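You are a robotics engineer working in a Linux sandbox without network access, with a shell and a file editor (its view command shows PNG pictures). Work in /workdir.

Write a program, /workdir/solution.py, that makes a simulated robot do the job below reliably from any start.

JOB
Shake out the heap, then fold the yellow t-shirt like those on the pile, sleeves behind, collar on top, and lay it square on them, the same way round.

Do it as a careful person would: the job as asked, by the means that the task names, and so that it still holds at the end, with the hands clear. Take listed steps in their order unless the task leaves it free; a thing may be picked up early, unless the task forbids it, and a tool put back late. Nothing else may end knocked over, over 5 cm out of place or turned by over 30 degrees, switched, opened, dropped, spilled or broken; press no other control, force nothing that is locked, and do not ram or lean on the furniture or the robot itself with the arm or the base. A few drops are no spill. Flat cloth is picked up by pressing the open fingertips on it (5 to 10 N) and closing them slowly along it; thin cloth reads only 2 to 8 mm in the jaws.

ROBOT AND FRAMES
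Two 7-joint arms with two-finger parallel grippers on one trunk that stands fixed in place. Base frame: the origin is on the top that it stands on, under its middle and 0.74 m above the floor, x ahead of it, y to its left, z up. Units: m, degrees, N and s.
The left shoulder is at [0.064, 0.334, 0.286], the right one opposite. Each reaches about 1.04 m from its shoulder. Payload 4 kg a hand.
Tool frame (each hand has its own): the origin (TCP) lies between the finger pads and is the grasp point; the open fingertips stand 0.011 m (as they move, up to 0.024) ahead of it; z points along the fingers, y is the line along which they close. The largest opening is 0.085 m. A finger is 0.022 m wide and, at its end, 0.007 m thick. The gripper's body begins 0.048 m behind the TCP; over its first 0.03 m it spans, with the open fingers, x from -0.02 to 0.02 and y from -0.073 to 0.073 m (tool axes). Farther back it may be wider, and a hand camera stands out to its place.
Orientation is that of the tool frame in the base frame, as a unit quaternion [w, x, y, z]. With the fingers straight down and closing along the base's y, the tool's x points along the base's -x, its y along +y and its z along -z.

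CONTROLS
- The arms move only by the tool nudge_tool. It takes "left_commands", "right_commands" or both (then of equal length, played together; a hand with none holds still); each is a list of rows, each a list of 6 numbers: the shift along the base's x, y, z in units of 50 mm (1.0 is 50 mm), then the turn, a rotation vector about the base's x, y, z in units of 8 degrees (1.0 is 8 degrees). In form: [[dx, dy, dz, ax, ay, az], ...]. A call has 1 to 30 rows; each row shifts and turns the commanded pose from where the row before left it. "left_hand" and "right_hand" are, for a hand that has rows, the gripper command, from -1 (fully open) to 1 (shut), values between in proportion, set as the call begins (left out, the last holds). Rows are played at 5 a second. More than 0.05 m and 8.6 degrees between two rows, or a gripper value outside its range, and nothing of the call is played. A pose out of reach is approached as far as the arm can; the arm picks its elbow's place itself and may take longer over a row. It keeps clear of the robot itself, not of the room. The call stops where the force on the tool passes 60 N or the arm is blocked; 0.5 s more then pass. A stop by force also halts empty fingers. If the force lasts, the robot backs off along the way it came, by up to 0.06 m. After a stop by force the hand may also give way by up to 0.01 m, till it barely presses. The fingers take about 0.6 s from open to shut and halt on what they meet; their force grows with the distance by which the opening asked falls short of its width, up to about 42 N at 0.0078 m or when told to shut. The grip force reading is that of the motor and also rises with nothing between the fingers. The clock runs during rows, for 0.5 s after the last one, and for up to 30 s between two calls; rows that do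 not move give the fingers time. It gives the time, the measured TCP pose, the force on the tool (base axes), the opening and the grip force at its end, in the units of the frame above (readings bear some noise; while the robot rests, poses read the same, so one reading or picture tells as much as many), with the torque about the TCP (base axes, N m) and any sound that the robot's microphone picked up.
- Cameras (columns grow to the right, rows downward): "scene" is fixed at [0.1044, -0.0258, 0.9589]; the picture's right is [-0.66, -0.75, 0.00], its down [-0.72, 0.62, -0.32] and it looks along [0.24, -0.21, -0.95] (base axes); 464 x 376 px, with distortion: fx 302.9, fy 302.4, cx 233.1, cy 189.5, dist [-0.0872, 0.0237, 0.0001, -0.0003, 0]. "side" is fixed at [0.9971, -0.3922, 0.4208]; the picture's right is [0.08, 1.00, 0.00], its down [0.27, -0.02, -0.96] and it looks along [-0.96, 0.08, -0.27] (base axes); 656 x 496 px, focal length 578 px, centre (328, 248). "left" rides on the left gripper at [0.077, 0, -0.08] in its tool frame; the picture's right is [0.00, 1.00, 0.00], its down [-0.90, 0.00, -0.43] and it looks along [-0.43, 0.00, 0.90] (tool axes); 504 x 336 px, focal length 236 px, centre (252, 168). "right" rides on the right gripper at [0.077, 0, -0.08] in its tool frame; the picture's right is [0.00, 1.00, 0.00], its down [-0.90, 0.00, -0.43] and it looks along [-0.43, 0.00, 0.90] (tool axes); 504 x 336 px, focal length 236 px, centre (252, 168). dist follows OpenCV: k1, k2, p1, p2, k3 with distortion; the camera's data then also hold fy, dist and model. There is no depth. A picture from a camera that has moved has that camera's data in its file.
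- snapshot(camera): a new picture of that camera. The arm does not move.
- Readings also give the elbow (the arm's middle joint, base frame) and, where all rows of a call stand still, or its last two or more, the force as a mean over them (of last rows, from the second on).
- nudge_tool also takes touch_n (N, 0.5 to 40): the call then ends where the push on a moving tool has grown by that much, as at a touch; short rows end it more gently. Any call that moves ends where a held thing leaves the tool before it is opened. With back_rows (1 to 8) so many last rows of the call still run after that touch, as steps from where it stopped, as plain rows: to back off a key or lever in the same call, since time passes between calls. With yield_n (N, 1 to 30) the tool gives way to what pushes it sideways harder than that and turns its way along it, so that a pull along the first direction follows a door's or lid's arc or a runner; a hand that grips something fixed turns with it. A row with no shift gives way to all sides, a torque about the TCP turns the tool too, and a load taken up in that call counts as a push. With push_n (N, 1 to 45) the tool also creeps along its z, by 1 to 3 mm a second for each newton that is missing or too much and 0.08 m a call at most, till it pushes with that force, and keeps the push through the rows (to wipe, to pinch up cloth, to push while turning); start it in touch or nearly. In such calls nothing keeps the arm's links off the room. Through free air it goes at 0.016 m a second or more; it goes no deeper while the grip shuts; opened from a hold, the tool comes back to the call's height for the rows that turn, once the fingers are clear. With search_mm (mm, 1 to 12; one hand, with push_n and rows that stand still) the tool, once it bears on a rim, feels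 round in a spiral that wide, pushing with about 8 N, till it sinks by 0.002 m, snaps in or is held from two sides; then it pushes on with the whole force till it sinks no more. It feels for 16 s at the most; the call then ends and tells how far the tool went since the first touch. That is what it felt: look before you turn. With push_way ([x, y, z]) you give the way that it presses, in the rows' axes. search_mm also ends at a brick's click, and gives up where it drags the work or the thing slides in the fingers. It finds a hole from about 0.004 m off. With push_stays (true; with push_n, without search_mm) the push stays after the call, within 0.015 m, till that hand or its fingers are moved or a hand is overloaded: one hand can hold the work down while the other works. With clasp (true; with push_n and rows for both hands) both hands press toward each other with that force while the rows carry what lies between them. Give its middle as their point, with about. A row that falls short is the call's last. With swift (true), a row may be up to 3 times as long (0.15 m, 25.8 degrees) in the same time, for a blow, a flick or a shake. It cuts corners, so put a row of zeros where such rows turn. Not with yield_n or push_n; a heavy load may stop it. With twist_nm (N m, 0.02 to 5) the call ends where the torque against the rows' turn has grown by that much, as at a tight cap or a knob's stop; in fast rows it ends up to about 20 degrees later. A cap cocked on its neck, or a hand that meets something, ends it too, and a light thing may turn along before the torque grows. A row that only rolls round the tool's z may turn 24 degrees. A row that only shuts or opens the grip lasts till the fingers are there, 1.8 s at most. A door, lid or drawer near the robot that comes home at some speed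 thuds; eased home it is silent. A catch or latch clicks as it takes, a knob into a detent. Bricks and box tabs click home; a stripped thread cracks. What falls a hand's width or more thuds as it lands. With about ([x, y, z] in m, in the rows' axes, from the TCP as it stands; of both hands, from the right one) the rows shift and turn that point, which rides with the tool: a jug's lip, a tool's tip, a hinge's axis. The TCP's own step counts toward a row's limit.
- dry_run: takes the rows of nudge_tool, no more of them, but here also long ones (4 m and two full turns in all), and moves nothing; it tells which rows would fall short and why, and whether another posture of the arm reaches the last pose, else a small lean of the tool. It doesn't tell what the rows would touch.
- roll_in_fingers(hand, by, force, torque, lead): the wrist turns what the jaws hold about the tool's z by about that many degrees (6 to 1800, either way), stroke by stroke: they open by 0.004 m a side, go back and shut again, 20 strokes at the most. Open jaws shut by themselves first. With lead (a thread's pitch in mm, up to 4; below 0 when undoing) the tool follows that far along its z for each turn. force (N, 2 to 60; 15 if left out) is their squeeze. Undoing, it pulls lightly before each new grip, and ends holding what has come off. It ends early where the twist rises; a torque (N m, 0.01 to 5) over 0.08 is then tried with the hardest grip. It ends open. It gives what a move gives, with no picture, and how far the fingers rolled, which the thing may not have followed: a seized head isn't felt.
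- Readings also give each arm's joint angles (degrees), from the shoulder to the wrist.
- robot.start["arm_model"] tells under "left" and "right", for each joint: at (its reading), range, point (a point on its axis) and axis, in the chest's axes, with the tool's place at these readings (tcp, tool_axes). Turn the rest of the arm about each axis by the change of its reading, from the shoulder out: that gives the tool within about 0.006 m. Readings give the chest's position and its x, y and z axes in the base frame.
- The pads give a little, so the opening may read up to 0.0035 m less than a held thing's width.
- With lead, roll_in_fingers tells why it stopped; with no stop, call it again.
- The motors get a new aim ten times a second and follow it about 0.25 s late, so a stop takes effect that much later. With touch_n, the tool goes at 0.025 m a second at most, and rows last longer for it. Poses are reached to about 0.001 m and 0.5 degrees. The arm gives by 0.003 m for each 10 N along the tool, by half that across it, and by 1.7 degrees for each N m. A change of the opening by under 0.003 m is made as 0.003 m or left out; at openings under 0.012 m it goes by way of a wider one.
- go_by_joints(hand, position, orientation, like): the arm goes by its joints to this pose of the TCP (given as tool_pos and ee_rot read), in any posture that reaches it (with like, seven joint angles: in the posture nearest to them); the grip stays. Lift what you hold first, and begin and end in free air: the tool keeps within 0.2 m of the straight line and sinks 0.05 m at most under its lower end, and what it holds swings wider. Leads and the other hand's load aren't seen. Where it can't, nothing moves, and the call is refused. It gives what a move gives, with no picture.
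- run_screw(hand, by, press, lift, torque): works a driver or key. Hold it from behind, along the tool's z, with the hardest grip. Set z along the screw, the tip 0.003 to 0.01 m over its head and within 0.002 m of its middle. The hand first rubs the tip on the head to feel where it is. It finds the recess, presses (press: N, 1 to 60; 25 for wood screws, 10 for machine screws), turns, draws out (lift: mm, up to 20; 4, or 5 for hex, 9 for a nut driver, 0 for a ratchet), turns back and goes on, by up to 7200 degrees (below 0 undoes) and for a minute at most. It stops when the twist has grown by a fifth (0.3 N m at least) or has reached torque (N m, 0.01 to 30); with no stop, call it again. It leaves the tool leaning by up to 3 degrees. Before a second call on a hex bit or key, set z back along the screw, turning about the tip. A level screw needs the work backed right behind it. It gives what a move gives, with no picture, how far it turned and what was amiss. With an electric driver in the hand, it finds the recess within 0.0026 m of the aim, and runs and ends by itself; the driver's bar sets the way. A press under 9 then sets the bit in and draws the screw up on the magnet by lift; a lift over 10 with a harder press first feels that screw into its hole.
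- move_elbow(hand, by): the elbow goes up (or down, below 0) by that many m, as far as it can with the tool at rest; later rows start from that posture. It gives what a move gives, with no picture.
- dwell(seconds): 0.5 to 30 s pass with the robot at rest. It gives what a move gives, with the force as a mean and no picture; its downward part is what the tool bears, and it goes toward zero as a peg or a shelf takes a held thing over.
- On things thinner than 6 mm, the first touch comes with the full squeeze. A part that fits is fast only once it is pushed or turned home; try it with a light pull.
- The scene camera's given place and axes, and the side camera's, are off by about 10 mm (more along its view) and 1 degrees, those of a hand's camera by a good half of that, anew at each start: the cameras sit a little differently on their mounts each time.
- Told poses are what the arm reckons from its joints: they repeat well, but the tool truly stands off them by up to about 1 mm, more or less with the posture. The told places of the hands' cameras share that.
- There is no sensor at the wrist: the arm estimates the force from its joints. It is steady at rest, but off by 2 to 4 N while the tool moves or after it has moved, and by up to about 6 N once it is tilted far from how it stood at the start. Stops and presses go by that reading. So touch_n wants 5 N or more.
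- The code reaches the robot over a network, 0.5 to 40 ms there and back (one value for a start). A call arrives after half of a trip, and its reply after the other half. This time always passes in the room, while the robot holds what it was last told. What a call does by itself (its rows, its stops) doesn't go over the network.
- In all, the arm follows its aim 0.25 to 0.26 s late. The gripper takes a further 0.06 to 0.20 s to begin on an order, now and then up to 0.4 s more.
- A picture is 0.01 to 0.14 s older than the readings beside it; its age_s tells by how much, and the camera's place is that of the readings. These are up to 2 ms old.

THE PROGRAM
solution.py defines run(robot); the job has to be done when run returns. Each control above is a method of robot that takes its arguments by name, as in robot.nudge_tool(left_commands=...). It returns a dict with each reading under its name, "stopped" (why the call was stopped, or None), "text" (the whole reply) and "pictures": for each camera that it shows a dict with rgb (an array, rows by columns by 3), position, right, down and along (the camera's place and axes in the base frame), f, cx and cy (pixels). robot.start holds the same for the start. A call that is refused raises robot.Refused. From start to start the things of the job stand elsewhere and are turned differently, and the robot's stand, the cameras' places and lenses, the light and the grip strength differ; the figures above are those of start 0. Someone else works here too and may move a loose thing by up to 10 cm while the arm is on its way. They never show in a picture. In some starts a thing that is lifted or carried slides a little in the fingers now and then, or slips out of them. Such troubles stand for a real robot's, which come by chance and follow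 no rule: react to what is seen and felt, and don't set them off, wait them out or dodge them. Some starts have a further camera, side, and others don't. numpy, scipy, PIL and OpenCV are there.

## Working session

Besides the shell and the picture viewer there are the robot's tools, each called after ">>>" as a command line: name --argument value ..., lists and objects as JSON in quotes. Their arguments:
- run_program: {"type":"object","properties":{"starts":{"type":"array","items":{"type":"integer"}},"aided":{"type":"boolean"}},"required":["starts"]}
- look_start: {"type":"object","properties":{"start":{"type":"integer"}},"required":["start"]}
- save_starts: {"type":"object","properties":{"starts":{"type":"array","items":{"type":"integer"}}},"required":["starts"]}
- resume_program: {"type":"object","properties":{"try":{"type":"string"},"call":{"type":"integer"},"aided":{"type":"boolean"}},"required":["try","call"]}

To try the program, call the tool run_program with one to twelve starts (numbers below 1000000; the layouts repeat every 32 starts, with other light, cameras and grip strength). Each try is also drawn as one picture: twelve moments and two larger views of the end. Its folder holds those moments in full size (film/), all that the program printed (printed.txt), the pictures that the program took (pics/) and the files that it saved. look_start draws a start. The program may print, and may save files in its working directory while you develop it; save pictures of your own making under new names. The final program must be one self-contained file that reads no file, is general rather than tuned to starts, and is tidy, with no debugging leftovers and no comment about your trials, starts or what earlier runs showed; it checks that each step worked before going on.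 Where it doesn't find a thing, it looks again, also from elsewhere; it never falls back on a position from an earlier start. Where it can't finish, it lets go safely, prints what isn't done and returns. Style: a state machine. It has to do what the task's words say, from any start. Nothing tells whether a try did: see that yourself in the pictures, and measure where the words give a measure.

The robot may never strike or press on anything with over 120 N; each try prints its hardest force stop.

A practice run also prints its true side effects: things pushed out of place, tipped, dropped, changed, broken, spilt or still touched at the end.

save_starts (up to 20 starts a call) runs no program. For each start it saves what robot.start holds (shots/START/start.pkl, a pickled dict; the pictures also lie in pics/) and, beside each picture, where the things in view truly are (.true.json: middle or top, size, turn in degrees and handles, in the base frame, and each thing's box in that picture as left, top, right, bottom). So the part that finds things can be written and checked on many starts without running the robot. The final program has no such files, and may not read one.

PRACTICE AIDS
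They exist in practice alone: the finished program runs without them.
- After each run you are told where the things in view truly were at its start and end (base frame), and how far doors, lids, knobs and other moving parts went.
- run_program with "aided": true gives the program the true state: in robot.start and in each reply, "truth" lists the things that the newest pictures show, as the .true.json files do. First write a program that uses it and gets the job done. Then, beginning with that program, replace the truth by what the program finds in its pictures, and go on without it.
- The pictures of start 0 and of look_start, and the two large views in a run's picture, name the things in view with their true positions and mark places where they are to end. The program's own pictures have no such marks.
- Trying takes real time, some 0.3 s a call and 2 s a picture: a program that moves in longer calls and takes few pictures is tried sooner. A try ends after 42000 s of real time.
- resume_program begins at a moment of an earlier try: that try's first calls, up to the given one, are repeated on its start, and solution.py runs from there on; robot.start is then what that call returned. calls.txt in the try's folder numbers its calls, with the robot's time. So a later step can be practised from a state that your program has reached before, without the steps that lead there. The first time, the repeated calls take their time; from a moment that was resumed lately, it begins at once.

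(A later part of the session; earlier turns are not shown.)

```bash
cd /workdir; cp dev/final.py dev/final_v10b.py; cp dev/final_v10a.py dev/final.py; cp dev/final.py solution.py; awk 'length>120' solution.py | wc -l; sed -n 1,480p solution.py
```

```text
0
"""Shake out a heaped t-shirt, fold it, and lay it on the pile of folded shirts.

The job is a state machine (class Job):

  CALIBRATE   find how each hand's camera sits on its mount
  SURVEY      find the shirt and the pile
  PICK_UP     take the heap anywhere, lift it and shake it out
  REGRASP     hand over hand, take the lowest point, until two corners are held
  LAY_OUT     shake the shirt between the hands, draw it onto the table, read its outline
  TAKE_TIPS   take both sleeve tips; laying it out by them bares the hem
  TAKE_HEM    take both hem corners
  TURN_OVER   if it would come to lie face up: lay it crosswise and change hands
  DRAPE       lay it flat and face down, hem toward the robot
  FOLD_LEFT, FOLD_RIGHT   fold each side with its sleeve onto the back
  DRAW_IN     slide the strip so that its shoulders lie on the table
  TAKE_SHOULDERS   lift it by them until it hangs free
  LAND        lay its lower half on the pile
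  FOLD_HALF   fold the upper half back over that, collar on top
  INSPECT     compare it with the pile
  RECOVER     after a setback, begin again from what is still held

Lengths are in m and angles in degrees. A pose is [x, y, z, yaw, lean x, lean y]: the place of
the fingertips, the heading of the hand's camera side (the jaws close at right angles to it),
and how far the fingers point away from straight down, toward x and toward y.
"""
from collections import Counter
from contextlib import suppress
from enum import Enum, auto
from itertools import combinations

import cv2
import numpy as np
from scipy import ndimage
from scipy.optimize import least_squares
from scipy.spatial.transform import Rotation

# The robot and its table.
HANDS = ("left", "right")
SIGN = {"left": 1, "right": -1}
OTHER = {"left": "right", "right": "left"}
SHOULDER = {"left": np.array([0.06, 0.33, 0.286]), "right": np.array([0.06, -0.33, 0.286])}
TIP_AHEAD = 0.024       # shut fingertips ahead of the TCP
WRIST_BEHIND = 0.334    # wrist behind the fingertips
WRIST_LEAST_X = 0.11    # with the wrist farther back, the elbow can swing into what stands behind the table
BASE_CLEARANCE = 0.082  # from a fingertip to the axis of an arm's base
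OPEN = 0.085
EMPTY = 0.0008          # shut jaws that read less than this hold nothing
FREE_ROWS = 212         # rows of a hand's picture that its own fingers leave free
TABLE_FRONT = 0.55
TABLE_RIGHT = -0.38
HANG_X = 0.44           # the shirt is hung up here, on the middle line, over the table
TIME_LIMIT = 1800.0     # after this the job is not taken up again

# The shirt, lying flat: u across it, v from the hem toward the collar.
HEM, ARMPIT, CUFF = (0.175, 0.0), (0.173, 0.285), (0.214, 0.283)
TIP, SHOULDER_SEAM, NECK = (0.253, 0.385), (0.15, 0.443), (0.056, 0.478)
PRINT_AREA = 0.004      # of the blue dots on its chest
SHOULDER_U = 0.082      # the folded shirt is carried by its shoulders, this far from its middle
SHOULDER_SLOPE = {"left": 18, "right": 24}
ALL_LAYERS = 0.0025     # jaws that hold the body and a flap of it read at least this
HANGING = 0.435         # how far it then hangs down
PLUMB_SLANT = -0.002    # it hangs plumb with its left shoulder this much above the middle between the two
CLOTH_STIFFNESS = 230   # N/m, between two hands

# The pile.
PILE_TOP = 0.041
CARRY_HEIGHT = PILE_TOP + HANGING + 0.034
HEM_ON_PILE = -0.076    # with its hem at this v of the pile, the shirt's fold comes to the far edge


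class Setback(Exception):
    """A step did not work, but the job can be taken up again."""


class GiveUp(Exception):
    """The job cannot be finished."""


# ---------------------------------------------------------------- geometry

def unit(heading):
    return np.array([np.cos(np.radians(heading)), np.sin(np.radians(heading))])


def heading_of(vector):
    return np.degrees(np.arctan2(vector[1], vector[0]))


def nearest_angle(angle, near, period=360):
    return near + (angle - near + period / 2) % period - period / 2


def pose(x, y, z, yaw=0.0, lean_x=0.0, lean_y=0.0):
    return np.array([x, y, z, yaw, lean_x, lean_y], float)


def raised(place, by):
    return place + pose(0, 0, by)


def at_height(place, z):
    return raised(place, z - place[2])


def orientation(place):
    lean = Rotation.from_rotvec([place[5], -place[4], 0], degrees=True)
    return lean * Rotation.from_euler("xz", [180, place[3]], degrees=True)


def finger_axis(place):
    return orientation(place).apply([0, 0, 1])


def lean_of(axis):
    return np.degrees(np.arccos(np.clip(-axis[2], -1, 1))) * unit(heading_of(axis))


def wrist_of(place):
    return place[:3] - WRIST_BEHIND * finger_axis(place)


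def level(hand, x, y, z, lean=88):
    """A pose with the fingers about level, pointing at the other hand's side, camera on top."""
    return pose(x, y, z, -90 * SIGN[hand], 0, -lean * SIGN[hand])


def beyond_reach(hand, place):
    """By how much the wrist would be too near to its shoulder, too far from it, or too far back."""
    wrist = wrist_of(place)
    distance = np.linalg.norm(wrist - SHOULDER[hand])
    return max(0.255 - distance, distance - 0.7, WRIST_LEAST_X - wrist[0], 0)


def leaned_into_reach(hand, place, heading):
    """The pose, leaned along a heading as little as brings it within reach, or as near as may be."""
    leaned = [place + pose(0, 0, 0, 0, *(lean * unit(heading))) for lean in sorted(range(-27, 28, 3), key=abs)]
    return min(leaned, key=lambda place: beyond_reach(hand, place))


def pinch_pose(hand, point, closing):
    """A reachable pose at a point of the table whose jaws close about along a heading."""
    toward = heading_of(point - SHOULDER[hand][:2])
    for off in (0, 20, -20, 40, -40, 60, -60, 90):
        yaw = nearest_angle(closing + off + 90, toward, 180)
        place = leaned_into_reach(hand, pose(*point, 0, yaw), yaw)
        if not beyond_reach(hand, place):
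            return place
    raise Setback("the cloth lies out of reach")


class Frame:
    """Axes on the table: v along a heading, u to the left of it."""

    def __init__(self, origin, heading):
        self.origin, self.heading = np.array(origin, float), heading
        self.axes = np.array([unit(heading + 90), unit(heading)])

    def xy(self, uv):
        return self.origin + np.asarray(uv) @ self.axes

    def uv(self, xy):
        return (np.asarray(xy)[..., :2] - self.origin) @ self.axes.T

    def shifted(self, u, v, turn=0.0):
        return Frame(self.xy((u, v)), self.heading + turn)

    def pose(self, u, v, z, yaw=0.0, lean_u=0.0, lean_v=0.0):
        return pose(*self.xy((u, v)), z, self.heading + yaw, *(np.array([lean_u, lean_v]) @ self.axes))


# ---------------------------------------------------------------- seeing

def colour_ratios(picture):
    """Logarithms of red over green and of blue over green, and the green itself."""
    rgb = cv2.GaussianBlur(picture["rgb"].astype(np.float32), (0, 0), 0.6) + 6
    return np.log(rgb[..., 0] / rgb[..., 1]), np.log(rgb[..., 2] / rgb[..., 1]), rgb[..., 1]


def yellow(picture):
    red, blue, green = colour_ratios(picture)
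    plain = -blue > 0.5 + 1.5 * np.maximum(red - 0.15, 0)
    glaring = -blue > np.maximum(np.interp(green, (185, 228), (0.5, 0.15)), 3.5 * red)
    return (plain | glaring) & (red > 0.18 * blue - 0.015)


def washed_out(picture):
    """Pixels clear of the fingers that are so bright that only a tinge of yellow is left."""
    red, blue, green = colour_ratios(picture)
    return (green > 230) & (blue < -0.04) & (np.abs(red - 0.01) < 0.06) & (np.indices(red.shape)[0] < FREE_ROWS)


def project(picture, points):
    """Columns and rows at which points show in a picture."""
    rays = points - picture["position"]
    scale = picture["f"] / np.maximum(rays @ picture["along"], 1e-3)
    return picture["cx"] + scale * (rays @ picture["right"]), picture["cy"] + scale * (rays @ picture["down"])


def rays_of(picture, columns, rows):
    """The rays through some pixels, each of length 1 along the camera's view."""
    return picture["along"] + (np.multiply.outer(columns - picture["cx"], picture["right"])
                               + np.multiply.outer(rows - picture["cy"], picture["down"])) / picture["f"]


def remounted(picture, error):
    """The picture with its camera shifted (m) and turned (radians) in the camera's own axes."""
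    names = "right", "down", "along"
    axes = np.array([picture[name] for name in names])
    turned = Rotation.from_rotvec(error[3:]).as_matrix().T @ axes
    return {**picture, **dict(zip(names, turned)), "position": picture["position"] + error[:3] @ axes}


def features(picture):
    """Pixels and descriptions of the distinct spots in a hand's picture, its own fingers left out."""
    grey = cv2.cvtColor(picture["rgb"], cv2.COLOR_RGB2GRAY)
    free = np.zeros_like(grey)
    free[:FREE_ROWS - 8] = free[:300, 185:320] = 1
    finder = cv2.SIFT_create(contrastThreshold=0.006, edgeThreshold=8, enable_precise_upscale=True)
    spots, descriptions = finder.detectAndCompute(grey, free)
    return np.array([spot.pt for spot in spots]), descriptions


def crossing(a, b, pixels_a, pixels_b):
    """By how much the rays through matching pixels of two pictures miss each other, and at what height."""
    rays_a, rays_b = rays_of(a, *pixels_a.T), rays_of(b, *pixels_b.T)
    normals, baseline = np.cross(rays_a, rays_b), b["position"] - a["position"]
    sizes = np.linalg.norm(normals, axis=1) + 1e-9
    depths = np.sum(np.cross(baseline, rays_b) * normals, axis=1) / sizes ** 2
    return normals @ baseline / sizes, a["position"][2] + depths * rays_a[:, 2]


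def mounting_error(pictures):
    """The shift and turn of a hand's camera with which its pictures of the table agree best, or None."""
    spots, pairs = [features(picture) for picture in pictures], []
    for a, b in combinations([index for index, (pixels, _) in enumerate(spots) if len(pixels) > 1], 2):
        found = np.array([(best.queryIdx, best.trainIdx)
                          for best, second in cv2.BFMatcher().knnMatch(spots[a][1], spots[b][1], k=2)
                          if best.distance < 0.8 * second.distance], int).reshape(-1, 2)
        pixels_a, pixels_b = spots[a][0][found[:, 0]], spots[b][0][found[:, 1]]
        miss, height = crossing(pictures[a], pictures[b], pixels_a, pixels_b)
        likely = (np.abs(miss) < 0.025) & (np.abs(height) < 0.12)
        pairs.append((a, b, pixels_a[likely], pixels_b[likely]))

    def misfits(error):
        """The error in parts of a usual one, then the misses in mm."""
        views = [remounted(picture, error) for picture in pictures]
        return np.concatenate([error / np.repeat([0.005, 0.009], 3)]
                              + [1000 * crossing(views[a], views[b], *pixels)[0] for a, b, *pixels in pairs])

    error = np.zeros(6)
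    for loss in ("soft_l1", "cauchy"):
        error = least_squares(misfits, error, loss=loss, x_scale=0.005).x
    return error if np.sum(np.abs(misfits(error)) < 1.5) > 60 else None


def largest_part(mask):
    labels, count = ndimage.label(mask)
    if count == 0:
        return mask
    return labels == 1 + np.argmax(np.bincount(labels.ravel())[1:])


class TopView:
    """A picture laid onto a level plane, as a grid over the table."""

    CELL = 0.002
    CORNER = np.array([-0.1, -0.55])
    SHAPE = (400, 650)

    def __init__(self, picture, height):
        cells = np.moveaxis(np.indices(self.SHAPE), 0, -1) * self.CELL + self.CORNER
        columns, rows = project(picture, np.dstack([cells, np.full(self.SHAPE, height)]))
        self.maps = columns.astype(np.float32), rows.astype(np.float32)

    def sample(self, image):
        return cv2.remap(image.astype(np.float32), *self.maps, cv2.INTER_LINEAR)

    def blob(self, mask):
        """The largest patch of a picture's mask, on the grid and without holes."""
        patch = largest_part(ndimage.binary_opening(self.sample(mask) > 0.5, iterations=2))
        return ndimage.binary_fill_holes(patch)

    def points(self, cells):
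        return np.argwhere(cells) * self.CELL + self.CORNER


class Shirt:
    """The yellow cloth as one picture shows it from above."""

    def __init__(self, picture, height=0.008):
        view = TopView(picture, height)
        cells = view.blob(yellow(picture))
        cells = ndimage.binary_dilation(cells, iterations=20, mask=cells | (view.sample(washed_out(picture)) > 0.5))
        self.cells = ndimage.binary_fill_holes(cells)
        self.points = view.points(self.cells)
        self.inner = view.points(ndimage.distance_transform_edt(self.cells) * TopView.CELL > 0.016)
        self.area = len(self.points) * TopView.CELL ** 2
        red, blue, _ = colour_ratios(picture)
        self.bluish = view.points((view.sample(blue - red) > 0.2) & self.cells)

    def shows_print(self, pile=None, part=0.25):
        """Whether a part of the print on the chest shows; blue that a pile may show through a gap is left out."""
        points = self.bluish[pile.gap(self.bluish) > 0.024] if pile else self.bluish
        return len(points) * TopView.CELL ** 2 > part * PRINT_AREA

    def corner(self, near, outward, radius=0.06):
        """The point near a place that lies farthest along a heading, or None."""
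        points = self.points[np.linalg.norm(self.points - near, axis=1) < radius]
        if len(points) < 30:
            return None
        reach = points @ unit(outward)
        tip = points[reach > reach.max() - 0.004].mean(axis=0)
        return tip + (reach.max() - tip @ unit(outward)) * unit(outward)

    def bare_hem(self):
        """The frame at the middle of the hem, if that lies free and straight at the far side; else None."""
        frame = Frame(self.points.mean(axis=0), 0)
        for _ in range(2):
            left, right = (self.corner(frame.origin, frame.heading + turn, np.inf) for turn in (45, -45))
            frame = Frame((left + right) / 2, heading_of(left - right) - 90)
        uv = frame.uv(self.points)
        behind = (np.abs(uv - (0, -0.06)) < (0.13, 0.045)).all(axis=1).sum() * TopView.CELL ** 2 / (0.26 * 0.09)
        straight = uv[:, 1].max() < 0.035 and behind > 0.95 and abs(frame.heading) < 31
        return frame if straight and abs(np.linalg.norm(left - right) - 2 * HEM[0]) < 0.03 else None

    def fit(self, outline, frame):
        """Lay an outline on the cloth's edge, starting from a frame: the misfit and its frame."""
        gap = ndimage.distance_transform_edt(self.cells == ndimage.binary_erosion(self.cells))
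        gap = np.minimum(gap * TopView.CELL, 0.04)
        dots = np.concatenate([np.linspace(a, b, int(np.linalg.norm(b - a) / 0.015) + 1, endpoint=False)
                               for a, b in zip(outline, outline[1:])])
        dots = dots[dots[:, 1] > 0.11]
        shifts = np.mgrid[-0.06:0.061:0.005, -0.11:0.031:0.005].reshape(2, -1).T
        best = np.inf, frame
        for turn in range(-18, 19, 2):
            turned = frame.shifted(0, 0, turn)
            places = turned.xy(shifts[:, None] + dots)
            cells = np.clip(np.rint((places - TopView.CORNER) / TopView.CELL), 0, np.array(TopView.SHAPE) - 1)
            misfit = gap[tuple(cells.astype(int).T)].T
            misfit = np.where(places[..., 0] > TABLE_FRONT + 0.03, np.minimum(misfit, 0.015), misfit).mean(axis=1)
            if misfit.min() < best[0]:
                best = misfit.min(), turned.shifted(*shifts[misfit.argmin()])
        return best

    def span(self, frame, v):
        """The least and the greatest u of the cloth at a v of a frame."""
        uv = frame.uv(self.points)
        across = uv[np.abs(uv[:, 1] - v) < 0.003, 0]
        if len(across) == 0:
            raise Setback("the shirt is shorter than it should be")
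        return np.array([across.min(), across.max()])

    def body_frame(self, heading):
        """The frame of cloth that lies along a heading, from the middle of its near end along its sides."""
        frame = Frame(self.points.mean(axis=0), heading)
        for _ in range(2):
            frame = frame.shifted(0, np.percentile(frame.uv(self.points)[:, 1], 0.5))
            stations = np.arange(0.04, 0.205, 0.01)
            slope, offset = np.polyfit(stations, [self.span(frame, v).mean() for v in stations], 1)
            frame = frame.shifted(offset, 0, np.degrees(np.arctan(slope)))
        return frame


def rectangle(points, heading):
    """The frame at the middle of the rectangle round some points, and its width and length."""
    angle = cv2.minAreaRect((points * 1000).astype(np.float32))[2]
    frame = Frame(points.mean(axis=0), nearest_angle(angle, heading, 90))
    low, high = np.percentile(frame.uv(points), [0.2, 99.8], axis=0)
    return frame.shifted(*(low + high) / 2), high - low


def end_of(points, frame, u, sign=1):
    """The v at which the cloth ends, along a frame or against it, over a finger's width at a u."""
    uv = frame.uv(points)
    along = uv[np.abs(uv[:, 0] - u) < 0.011, 1]
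    if len(along) == 0:
        raise Setback("the shirt is narrower than it should be")
    return sign * np.max(sign * along)


def shoulder_line(points, frame):
    """The frame midway between the shoulders of a strip that lies along a frame, and how far the left one leads."""
    uv = frame.uv(points)
    uv = uv[np.abs(uv[:, 0]) < 0.15]
    if np.sum(uv[:, 1] > ARMPIT[1]) < 4000:
        raise Setback("the shoulders are not where they should be")
    chest = uv[np.abs(uv[:, 1] - np.percentile(uv[:, 1], 99.5) + 0.06) < 0.015, 0]
    middle = np.percentile(chest, [0.5, 99.5]).mean()
    left, right = (end_of(points, frame, middle + sign * SHOULDER_U) for sign in (1, -1))
    return frame.shifted(middle, (left + right) / 2), (left - right) / 2


def seams(picture, frame):
    """How much dark lines show on the pile, where its collar would be if that lay along a frame."""
    view = TopView(picture, PILE_TOP)
    shade = np.log(view.sample(picture["rgb"].mean(axis=2)) + 8)
    lines = np.maximum(cv2.GaussianBlur(shade, (0, 0), 4) - cv2.GaussianBlur(shade, (0, 0), 1), 0)
    collar = (np.abs(frame.uv(view.points(np.ones(view.SHAPE))) - (0, 0.06)) < (0.05, 0.022)).all(axis=1)
    return np.linalg.norm(lines.ravel()[collar])


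class Pile:
    """The top shirt of the pile; its frame's v points away from the robot."""

    RIM = 0.012     # its shaded rim does not show in its colour

    def __init__(self, frame, size, collar_near=True):
        self.frame, self.size, self.collar_near = frame, size, collar_near

    def gap(self, points):
        """How far points of the table lie outside the pile; below zero on it."""
        out = np.abs(self.frame.uv(points)) - self.size / 2
        return np.linalg.norm(np.maximum(out, 0), axis=-1) + np.minimum(out.max(axis=-1), 0)

    @staticmethod
    def top(picture):
        """The points of the top shirt that a picture shows."""
        view = TopView(picture, PILE_TOP - 0.014)
        red, blue, _ = colour_ratios(picture)
        rows, columns = np.indices(red.shape)
        rays = rays_of(picture, columns, rows)
        y = picture["position"][1] + rays[..., 1] * picture["position"][2] / np.maximum(-rays[..., 2], 1e-3)
        dyed = (red < -0.25) & (blue - red > 0.3) & (y > TABLE_RIGHT + 0.1)
        cells = view.blob(dyed)
        if cells.any():
            cells = view.blob(dyed & (np.abs(blue - np.median(view.sample(blue)[cells])) < 0.4))
        return view.points(cells)

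    @classmethod
    def find(cls, picture):
        points = cls.top(picture)
        if len(points) * TopView.CELL ** 2 < 0.03:
            return None
        frame, size = rectangle(points, 0)
        if size.min() < 0.17 or size.max() > 0.3:
            return None
        near, *others = (seams(picture, frame.shifted(0, 0, turn)) for turn in (180, 0, 90, -90))
        return cls(frame, size + cls.RIM, near > 0.5 * max(others))

    def moved(self, picture):
        """The pile at its new place, if a picture that shows at least its far end has it elsewhere; else None."""
        points = self.top(picture)
        if len(points) * TopView.CELL ** 2 < 0.008 or self.gap(points).max() < 0.015 and \
                self.frame.uv(points)[:, 1].max() > self.size[1] / 2 - 0.025:
            return None
        frame, size = rectangle(points, self.frame.heading)
        if abs(size[0] - self.size[0]) > 0.035:
            return None
        return Pile(frame.shifted(0, (size[1] + self.RIM - self.size[1]) / 2), self.size, self.collar_near)


def hanging_mask(picture):
    """The yellow cloth that hangs into a hand's picture from above."""
    labels, _ = ndimage.label(ndimage.binary_opening(yellow(picture)[:FREE_ROWS]))
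    return ndimage.binary_fill_holes(np.isin(labels, labels[1][labels[1] > 0]))


def lowest_pixel(picture):
    """Column and row of the lowest end of the hanging cloth, or None."""
    rows, columns = np.nonzero(hanging_mask(picture))
    if len(rows) < 150:
        return None
    return np.array([columns[rows >= rows.max() - 8].mean(), rows.max()])


def shading(picture, mask):
    """Light and shade on the cloth, against a plain ground."""
    shade = cv2.GaussianBlur(np.log(picture["rgb"][:FREE_ROWS, :, :2].mean(axis=2, dtype=np.float32) + 8), (0, 0), 0.7)
    return np.where(mask, shade - np.median(shade[mask]), np.float32(0.5))


def likeness(a, b):
    """How well two pictures agree round each pixel."""
    def mean(image):
        return cv2.blur(image, (9, 9))

    spread = (mean(a * a) - mean(a) ** 2) * (mean(b * b) - mean(b) ** 2)
    return (mean(a * b) - mean(a) * mean(b)) / np.sqrt(np.abs(spread) + 1e-8) - 2 * np.minimum(np.abs(a - b), 0.3)
```

```bash
cd /workdir; sed -n 480,930p solution.py
```

```text
def hanging_surface(pictures):
    """Points on the lower end of hanging cloth: each pixel of the first picture, at the depth
    at which the other pictures agree best with it."""
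    masks = [hanging_mask(picture) for picture in pictures]
    shades = [shading(picture, mask) for picture, mask in zip(pictures, masks)]
    rows, columns = np.nonzero(masks[0])
    window = np.s_[max(rows.max() - 60, 0):rows.max() + 6, max(columns.min() - 5, 0):columns.max() + 6]
    rows, columns = (index[window] for index in np.indices(masks[0].shape))
    cloth, eye, rays = masks[0][window], pictures[0]["position"], rays_of(pictures[0], columns, rows)
    depths, scores = 1 / np.linspace(1 / 0.1, 1 / 0.4, 100), []
    for depth in depths:
        score = 0
        for picture, shade in zip(pictures[1:], shades[1:]):
            maps = [coordinate.astype(np.float32) for coordinate in project(picture, eye + depth * rays)]
            score += likeness(shades[0][window], cv2.remap(shade, *maps, cv2.INTER_LINEAR, None, cv2.BORDER_REPLICATE))
        scores.append(cv2.GaussianBlur(score * cloth, (0, 0), 6))
    return (eye + depths[np.argmax(scores, axis=0), None] * rays)[cloth]


def lowest_tail(cloth):
    """The middle of the lowest few centimetres of hanging cloth, at the height of its end."""
    bottom = np.partition(cloth[:, 2], 10)[10]
    end = cloth[cloth[:, 2] <= bottom + 0.005]
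    end = end[np.argmin(np.linalg.norm(end - np.median(end, axis=0), axis=1))]
    tail = cloth[(cloth[:, 2] < bottom + 0.03) & (np.linalg.norm(cloth[:, :2] - end[:2], axis=1) < 0.035)]
    return np.r_[np.median(tail[:, :2], axis=0), bottom]


def diagonal_outline(hand):
    """The outline of a shirt that was drawn along by a hem corner and, in one hand, the far sleeve
    tip, in the frame of the hands; the free tip is its fourth point."""
    points = np.vstack([HEM, ARMPIT, CUFF, TIP, SHOULDER_SEAM, NECK, np.array([NECK, SHOULDER_SEAM, TIP]) * [-1, 1]])
    held = Frame((points[0] + points[-1]) / 2, heading_of(points[0] - points[-1]) + 90)
    return held.uv(points) * [SIGN[hand], 1]


# ---------------------------------------------------------------- moving

class Arms:
    """Both arms, moved by poses of the fingertips."""

    def __init__(self, robot):
        self.robot, self.readings = robot, robot.start
        self.mounts = dict.fromkeys(HANDS, np.zeros(6))

    @property
    def time(self):
        return self.readings["time"]

    def pose(self, hand):
        w, x, y, z = self.readings[hand + "_ee_rot"]
        turn = Rotation.from_quat([x, y, z, w])
        axis = turn.apply([0, 0, 1])
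        lean = lean_of(axis)
        place = pose(*(self.readings[hand + "_tool_pos"] + TIP_AHEAD * axis), 0, *lean)
        yaw = heading_of((Rotation.from_rotvec([lean[1], -lean[0], 0], degrees=True).inv() * turn).apply([1, 0, 0]))
        # Of the yaws a full turn apart, the one that the rolls of forearm and wrist come to.
        toward, angles = heading_of(place[:2] - SHOULDER[hand][:2]), self.angles(hand)
        place[3] = nearest_angle(yaw, toward - SIGN[hand] * (angles[4] + angles[6]))
        return place

    def angles(self, hand):
        return list(self.readings[hand + "_joint angles"])

    def opening(self, hand):
        return self.readings[hand + "_opening"]

    def holds(self, hand):
        return EMPTY < self.opening(hand) < 0.02

    def expect_hold(self, *hands):
        for hand in hands:
            if not self.holds(hand):
                raise Setback(f"the {hand} hand holds no cloth")

    def tension(self):
        """How hard the cloth draws the hands toward each other."""
        return (self.readings["right_ft_force"][1] - self.readings["left_ft_force"][1]) / 2

    def look(self, hand):
        return remounted(self.robot.snapshot(camera=hand)["pictures"][hand], self.mounts[hand])

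    def _call(self, control, **arguments):
        try:
            self.readings = control(**arguments)
        except self.robot.Refused as refusal:
            raise Setback(f"a move was refused ({refusal})") from None
        if self.readings["stopped"] and "touch_n" not in arguments:
            raise Setback(f"a move was stopped ({self.readings['stopped']})")

    def _play(self, rows, widths, **options):
        for hand, width in widths.items():
            options[hand + "_hand"] = float(np.clip(1 - 2 * width / OPEN, -1, 1))
        for first in range(0, max(map(len, rows.values())), 30):
            commands = {hand + "_commands": np.asarray(part[first:first + 30], float).tolist()
                        for hand, part in rows.items()}
            self._call(self.robot.nudge_tool, **commands, **options)

    def move(self, paths, widths=None, step=0.09, turn=20):
        """Lead each hand through its poses, in step, by at most so much a row, and see that it arrives."""
        widths = widths or {}
        tracks = self._follow({**{hand: [self.pose(hand)] for hand in widths}, **paths}, widths, step, turn)
        misses = self._misses(tracks)
        if misses[-1] > 0.012:
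            # Long rows fall short where the joints must turn fast: go the rest of the way in short ones.
            reached = min(np.argmin(misses), len(misses) - 2)
            self._follow({hand: track[reached + 1:] for hand, track in tracks.items()}, {}, 0.025, 6)
            if self._misses(tracks)[-1] > 0.03:
                raise Setback("a hand did not get where it was sent")

    def _misses(self, tracks):
        """How far the hands stand from each stage of their tracks; 10 degrees count as 0.02 m."""
        weights = np.repeat([1, 0.002], 3)
        return np.max([np.linalg.norm((track - self.pose(hand)) * weights, axis=1)
                       for hand, track in tracks.items()], axis=0)

    def _follow(self, paths, widths, step, turn, **options):
        tracks = {hand: [self.pose(hand)] for hand in paths}
        for leg in range(max(map(len, paths.values()))):
            ways = {hand: path[min(leg, len(path) - 1)] - tracks[hand][-1] for hand, path in paths.items()}
            count = max(max(np.linalg.norm(way[:3]) / step, np.linalg.norm(way[3:]) / turn) for way in ways.values())
            for hand, way in ways.items():
                tracks[hand] += list(tracks[hand][-1] + np.linspace(0, way, max(int(np.ceil(count)), 1) + 1)[1:])
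        if step > 0.045 or turn > 8:
            options["swift"] = True
        self._play({hand: list(map(self._row, track, track[1:])) for hand, track in tracks.items()}, widths, **options)
        return tracks

    def touch(self, hand, place):
        """Go toward a pose until the hand meets something."""
        self._follow({hand: [place]}, {}, 0.01, 8, touch_n=6)

    @staticmethod
    def _row(start, end):
        shift = end[:3] - start[:3] - TIP_AHEAD * (finger_axis(end) - finger_axis(start))
        turn = (orientation(end) * orientation(start).inv()).as_rotvec(degrees=True)
        return np.r_[shift / 0.05, turn / 8]

    def grip(self, hands, width, **options):
        self._play({hand: np.zeros((1, 6)) for hand in hands}, dict.fromkeys(hands, width), **options)

    def wait(self, seconds):
        self._call(self.robot.dwell, seconds=seconds)

    def shake(self, hands, height, times=2):
        down, up = [0, 0, -height / 0.05, 0, 0, 0], [0, 0, height / 0.05, 0, 0, 0]
        self._play({hand: [down, up] * times for hand in hands}, {}, swift=True)
        self.expect_hold(*hands)

    def raise_elbows(self, hands, limit=35):
        """Bring up an elbow that has swung far round the line from shoulder to wrist."""
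        for hand in hands:
            line = wrist_of(self.pose(hand)) - SHOULDER[hand]
            out = np.cross(line, self.readings[hand + "_elbow"] - SHOULDER[hand])
            upright = np.cross(line, [0, 0, 1])
            if out @ upright < np.cos(np.radians(limit)) * np.linalg.norm(out) * np.linalg.norm(upright):
                self._call(self.robot.move_elbow, hand=hand, by=0.3)

    def by_joints(self, hand, place, **options):
        x, y, z, w = orientation(place).as_quat()
        self._call(self.robot.go_by_joints, hand=hand, position=(place[:3] - TIP_AHEAD * finger_axis(place)).tolist(),
                   orientation=[w, x, y, z], **options)

    def unwind(self, places):
        """Bring the arms, whose hands stand high and free at some places, back to their plain posture."""
        for hand, place in places.items():
            with suppress(Setback):
                self.raise_elbows([hand], limit=20 if abs(self.angles(hand)[2]) > 30 else 35)
                for part in (1, 0.5, 1):
                    self.untwist(hand, place, part)
                if self.angles(hand)[5] < 0:
                    self.turn_wrist_over(hand, place)

    def untwist(self, hand, place, part):
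        """An upright upper arm gathers twist between the first and the third joint: take a part of it out."""
        first, second, third, *rest = self.angles(hand)
        if abs(third) > 22 and abs(second) < 25:
            self.by_joints(hand, place, like=[nearest_angle(first - part * third, 0), 0, (1 - part) * third, *rest])

    def turn_wrist_over(self, hand, place):
        """A wrist that is bent the wrong way can be turned over while the hand is nearly in line with the forearm."""
        wrist = wrist_of(place)
        axis = wrist - self.readings[hand + "_elbow"] + 0.08 * finger_axis(place)
        axis /= np.linalg.norm(axis)
        straight = pose(*(wrist + WRIST_BEHIND * axis), self.pose(hand)[3], *lean_of(axis))
        self.move({hand: [straight]}, step=0.06)
        angles = self.angles(hand)
        self.by_joints(hand, straight, like=angles[:4] + [0, -angles[5], nearest_angle(angles[4] + angles[6], 0)])
        self.move({hand: [place]}, step=0.06)

    def hover(self, places, width, via=None, height=0.07):
        """Bring the opened hands above their places."""
        via = via or {}
        self.move({hand: via.get(hand, []) + [raised(place, height)] for hand, place in places.items()},
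                  dict.fromkeys(places, width))
        self.raise_elbows(places)

    def pinch(self, places, slack=None):
        """Press the fingertips on flat cloth and close them along it, shifting by the slack."""
        self.move({hand: [raised(place, 0.003 + 0.011 * np.sin(np.radians(np.linalg.norm(place[4:]))))]
                   for hand, place in places.items()}, step=0.035, turn=8)
        rows = {hand: np.zeros((3, 6)) for hand in places}
        for hand, shift in (slack or {}).items():
            rows[hand][2, :2] = shift / 0.05
        self._play(rows, {}, push_n=7)
        self.grip(places, 0, push_n=7)

    def let_go(self, paths, width=0.024):
        """Open a little and follow paths that stroke the pinched cloth flat."""
        self.grip(paths, width)
        self.move(paths, step=0.06)


# ---------------------------------------------------------------- the job

class State(Enum):
    CALIBRATE = auto()
    SURVEY = auto()
    PICK_UP = auto()
    REGRASP = auto()
    LAY_OUT = auto()
    TAKE_TIPS = auto()
    TAKE_HEM = auto()
    TURN_OVER = auto()
    DRAPE = auto()
    FOLD_LEFT = auto()
    FOLD_RIGHT = auto()
    DRAW_IN = auto()
    TAKE_SHOULDERS = auto()
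    LAND = auto()
    FOLD_HALF = auto()
    INSPECT = auto()
    RECOVER = auto()
    DONE = auto()


class Job:
    """Each state is the method of its name, which returns the next state."""

    TABLE_VIEW = pose(0.38, -0.13, 0.445, 0, 5)
    STRIP_VIEW = pose(0.38, -0.13, 0.37, 0, 7)
    PILE_VIEW = pose(0.32, 0.27, 0.336, 0, 11)
    # Frames to fold in, at the middle of the hem; its right corner is as near to the arm's base as may be.
    WORKPLACES = [Frame((0.105, -0.271), heading).shifted(HEM[0], 0) for heading in (0, -2, -4)]

    def __init__(self, robot):
        self.arms = Arms(robot)
        self.state = State.CALIBRATE
        self.pile = None        # the pile, as last seen
        self.shirt = None       # the shirt, as last seen
        self.heaped = True      # the shirt still lies as it was found
        self.holder = None      # the hand by which the shirt hangs
        self.grabs = 0          # lowest points taken since it was picked up
        self.drop = None        # how far it is expected to hang down from that hand
        self.visits = Counter()  # how often each state was entered since it was picked up
        self.span = None        # distance of the hands at which it is just taut
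        self.targets = {}       # corners to take next: hand -> (point, outward heading)
        self.slant = 0.0        # how far the left shoulder is held ahead of the middle between the two
        self.landing = None     # the v of the pile at which the hands stand as the hem touches it
        self.setbacks = 0       # how many there were since a step last worked
        self.face_up = False    # draped by its hem as it is, it would lie face up

    def run(self):
        try:
            while self.state is not State.DONE:
                if self.arms.time > TIME_LIMIT and self.state in (State.RECOVER, State.SURVEY):
                    raise GiveUp("the time is up")
                if self.setbacks > 8:
                    raise GiveUp("the arms get no farther")
                self.step()
            print("The shirt lies folded on the pile.")
        except GiveUp as reason:
            self.put_down()
            print(f"Not done: the shirt is not neatly folded on the pile; {reason} ({self.state.name}).")

    def step(self):
        self.visits[self.state] += 1
        try:
            following = getattr(self, self.state.name.lower())()
            if self.state is not State.RECOVER:
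                self.setbacks = 0
            self.state = following
        except (Setback, ValueError, IndexError) as setback:  # the last two: a picture that makes no sense
            print(f"{self.state.name}: {setback}.")
            self.state, self.setbacks = State.RECOVER, self.setbacks + 1

    # ---- looking

    def clear_of_table(self, hand):
        """A hand's pose, taken up from the table and away from the arms' bases and the other hand."""
        x, y, z, *turn = self.arms.pose(hand)
        too_near = max(0.24 - np.linalg.norm(self.arms.pose(OTHER[hand])[:3] - (x, y, z)), 0)
        return pose(max(x, 0.17), y + SIGN[hand] * too_near / 2, max(z, 0.18), *turn)

    def pile_view(self):
        if self.pile is None:
            return self.PILE_VIEW
        x, y = self.pile.frame.origin
        return pose(max(x - 0.02, 0.3), y, *self.PILE_VIEW[2:])

    def step_back(self, view=TABLE_VIEW):
        """Open hands: the right one looks down on the table, the left one on the pile."""
        views = {"left": self.pile_view(), "right": view}
        self.arms.move({hand: [self.clear_of_table(hand), views[hand]] for hand in HANDS}, dict.fromkeys(HANDS, OPEN))
        self.arms.unwind(views)

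    def straighten(self, hand):
        """A free arm whose shoulder has swung half round would soon meet its limit: bring it back."""
        if abs(self.arms.angles(hand)[0]) > 95:
            place = pose(0.46, 0.37 * SIGN[hand], 0.4, -90 * SIGN[hand])
            self.arms.raise_elbows([hand])
            self.arms.move({hand: [self.clear_of_table(hand), place]}, {hand: OPEN})
            self.arms.unwind({hand: place})

    def see_shirt(self, height=0.008):
        """Look for the shirt with the right hand, from other places too if need be."""
        start = self.arms.pose("right")
        for shift in (None, (0.1, 0, 0.05), (0, -0.15, 0.05), (0.05, 0.12, 0.1)):
            if shift:
                self.arms.move({"right": [start + pose(*shift)]})
            self.shirt = Shirt(self.arms.look("right"), height)
            if self.shirt.area > 0.01:
                return self.shirt
        raise GiveUp("it is nowhere to be seen on the table")

    def see_pile(self):
        """Look for the pile with the left hand, from other places too if need be."""
        start = self.arms.pose("left")
        for shift in (None, (0, 0, 0.12), (0.05, 0.15, 0.1), (0.1, -0.08, 0.1)):
            if shift:
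                self.arms.move({"left": [start + pose(*shift)]})
            pile = Pile.find(self.arms.look("left"))
            if pile:
                self.pile = pile
                return pile
        raise GiveUp("the pile is nowhere to be seen")

    def workplace(self):
        """The frame in which to fold: the straightest one whose left sleeve is clear of the pile."""
        sleeve = np.linspace(CUFF, TIP, 10) + (0.01, 0)
        clear = [frame for frame in self.WORKPLACES if self.pile.gap(frame.xy(sleeve)).min() > 0.004]
        return (clear + self.WORKPLACES[-1:])[0]

    def calibrate(self):
        arms, pictures = self.arms, {hand: [] for hand in HANDS}
        places = {"left": pose(0.34, 0.25, 0.3), "right": pose(0.38, -0.2, 0.3)}
        arms.move({hand: [self.clear_of_table(hand)] for hand in HANDS}, dict.fromkeys(HANDS, OPEN))
        for change in (pose(0, 0, 0, -90), pose(-0.01, 0, 0.03, 0, 25), pose(0, 0, 0, 90), pose(0, 0, 0.08, 0, 5)):
            arms.move({hand: [places[hand] + change] for hand in HANDS})
            for hand in HANDS:
                pictures[hand].append(arms.look(hand))
        for hand in HANDS:
            error = mounting_error(pictures[hand])
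            if error is None:
                print(f"The {hand} camera could not be checked; it is taken to sit as told.")
            else:
                arms.mounts[hand] = error
        return State.SURVEY

    # ---- shaking out

    def survey(self):
        self.step_back()
        if self.visits[State.FOLD_HALF] and not self.fault():
            return State.INSPECT
        self.see_shirt(0.05 if self.heaped else 0.015)
        if self.pile is None:
            self.see_pile()
        return State.PICK_UP

    def pick_up(self):
        arms = self.arms
        arms.move({"right": [level("right", 0.52, -0.33, 0.3)]})
        points = self.look_from_above()
        if self.heaped:
            self.heaped = False
            arms.move({"left": [pose(*points.mean(axis=0), z, -90) for z in (0.15, 0.05)]}, step=0.05)
            arms.grip(["left"], 0)
        else:
            self.pinch_anywhere(points)
        arms.expect_hold("left")
        self.visits.clear()
        lifted = at_height(arms.pose("left"), 0.3)
        lifted = leaned_into_reach("left", lifted, heading_of(lifted[:2] - SHOULDER["left"][:2]))
        arms.move({"left": [lifted, level("left", HANG_X, 0, 0.58)]})
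        return self.shake_out("left", 0.3)

    def look_from_above(self):
        """Points well inside the shirt as the left hand sees it from above, wherever it lies by then."""
        points = self.shirt.points
        for _ in range(3):
            middle = points.mean(axis=0)
            self.arms.move({"left": [pose(*middle, 0.26, -90)]})
            points = Shirt(self.arms.look("left"), 0.06 if self.heaped else 0.035).inner
            if len(points) < 400:
                raise Setback("the shirt is no longer where it was seen")
            if np.linalg.norm(points.mean(axis=0) - middle) < 0.03:
                break
        return points

    def pinch_anywhere(self, points):
        """Pinch the shirt with the left hand near a far corner of it, however high it lies there. Where its
        farthest point is on the hem, the corner on the other side is a sleeve."""
        handy = points[(points[:, 0] > 0.18) & (points[:, 0] < TABLE_FRONT - 0.02) & (points[:, 1] > -0.3)
                       & (np.linalg.norm(points - SHOULDER["left"][:2], axis=1) > 0.2)]
        if len(handy) == 0:
            handy = points
        middle = handy.mean(axis=0)
        end = handy[np.argmax(handy @ unit(45 if handy[np.argmax(handy[:, 0]), 1] < middle[1] else -45))]
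        outward = heading_of(end - middle)
        inset = min(0.035 * self.visits[State.PICK_UP] - 0.025, np.linalg.norm(end - middle))
        # On the pile it is taken in the middle, where it is too thick for the jaws to catch the shirt below.
        aim = middle if self.pile.gap(end) < 0.03 else end - inset * unit(outward)
        place = pinch_pose("left", handy[np.argmin(np.linalg.norm(handy - aim, axis=1))], outward)
        self.arms.hover({"left": place}, 0.05, height=0.1)
        self.arms.touch("left", raised(place, -0.005))
        self.arms.grip(["left"], 0, push_n=7)

    def shake_out(self, hand, drop):
        """Shake the shirt that hangs about so far from one hand, and go on hand over hand."""
        self.holder, self.grabs, self.drop = hand, 0, drop
        self.arms.shake([hand], 0.13, times=3)
        return State.REGRASP

    def regrasp(self):
        arms, holder, seeker = self.arms, self.holder, OTHER[self.holder]
        if self.visits[State.REGRASP] > 10:
            self.put_down()
            return State.SURVEY
        self.straighten(seeker)
        tail = self.find_tail()
        length = arms.pose(holder)[2] - tail[2]
        grab = level(seeker, *tail, lean=100)
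        grab[:3] += 0.026 * finger_axis(grab)
        before = grab + pose(0, 0.1 * SIGN[seeker], -0.03)
        arms.move({seeker: [before, raised(grab, -0.03), raised(grab, 0.026)]}, step=0.05)
        arms.grip([seeker], 0)
        if not arms.holds(seeker):
            arms.move({seeker: [before]}, {seeker: OPEN})
            arms.shake([holder], 0.1)
            return State.REGRASP
        self.holder, self.grabs, self.drop = seeker, self.grabs + 1, 0.5
        # The hands part and come to one height, so that the cloth hangs free between them.
        apart = min(length, 0.5) / 4
        middle = (arms.pose(holder)[2] + tail[2]) / 2
        paths = {holder: [level(holder, HANG_X, apart * SIGN[holder], middle + apart)],
                 seeker: [level(seeker, HANG_X, apart * SIGN[seeker], middle - apart)]}
        if self.grabs >= 2 and length > 0.485 or self.grabs >= 3 and length > 0.44:
            self.visits[State.TAKE_TIPS] = 0
            self.span = min(length - 0.01, 0.49)
```

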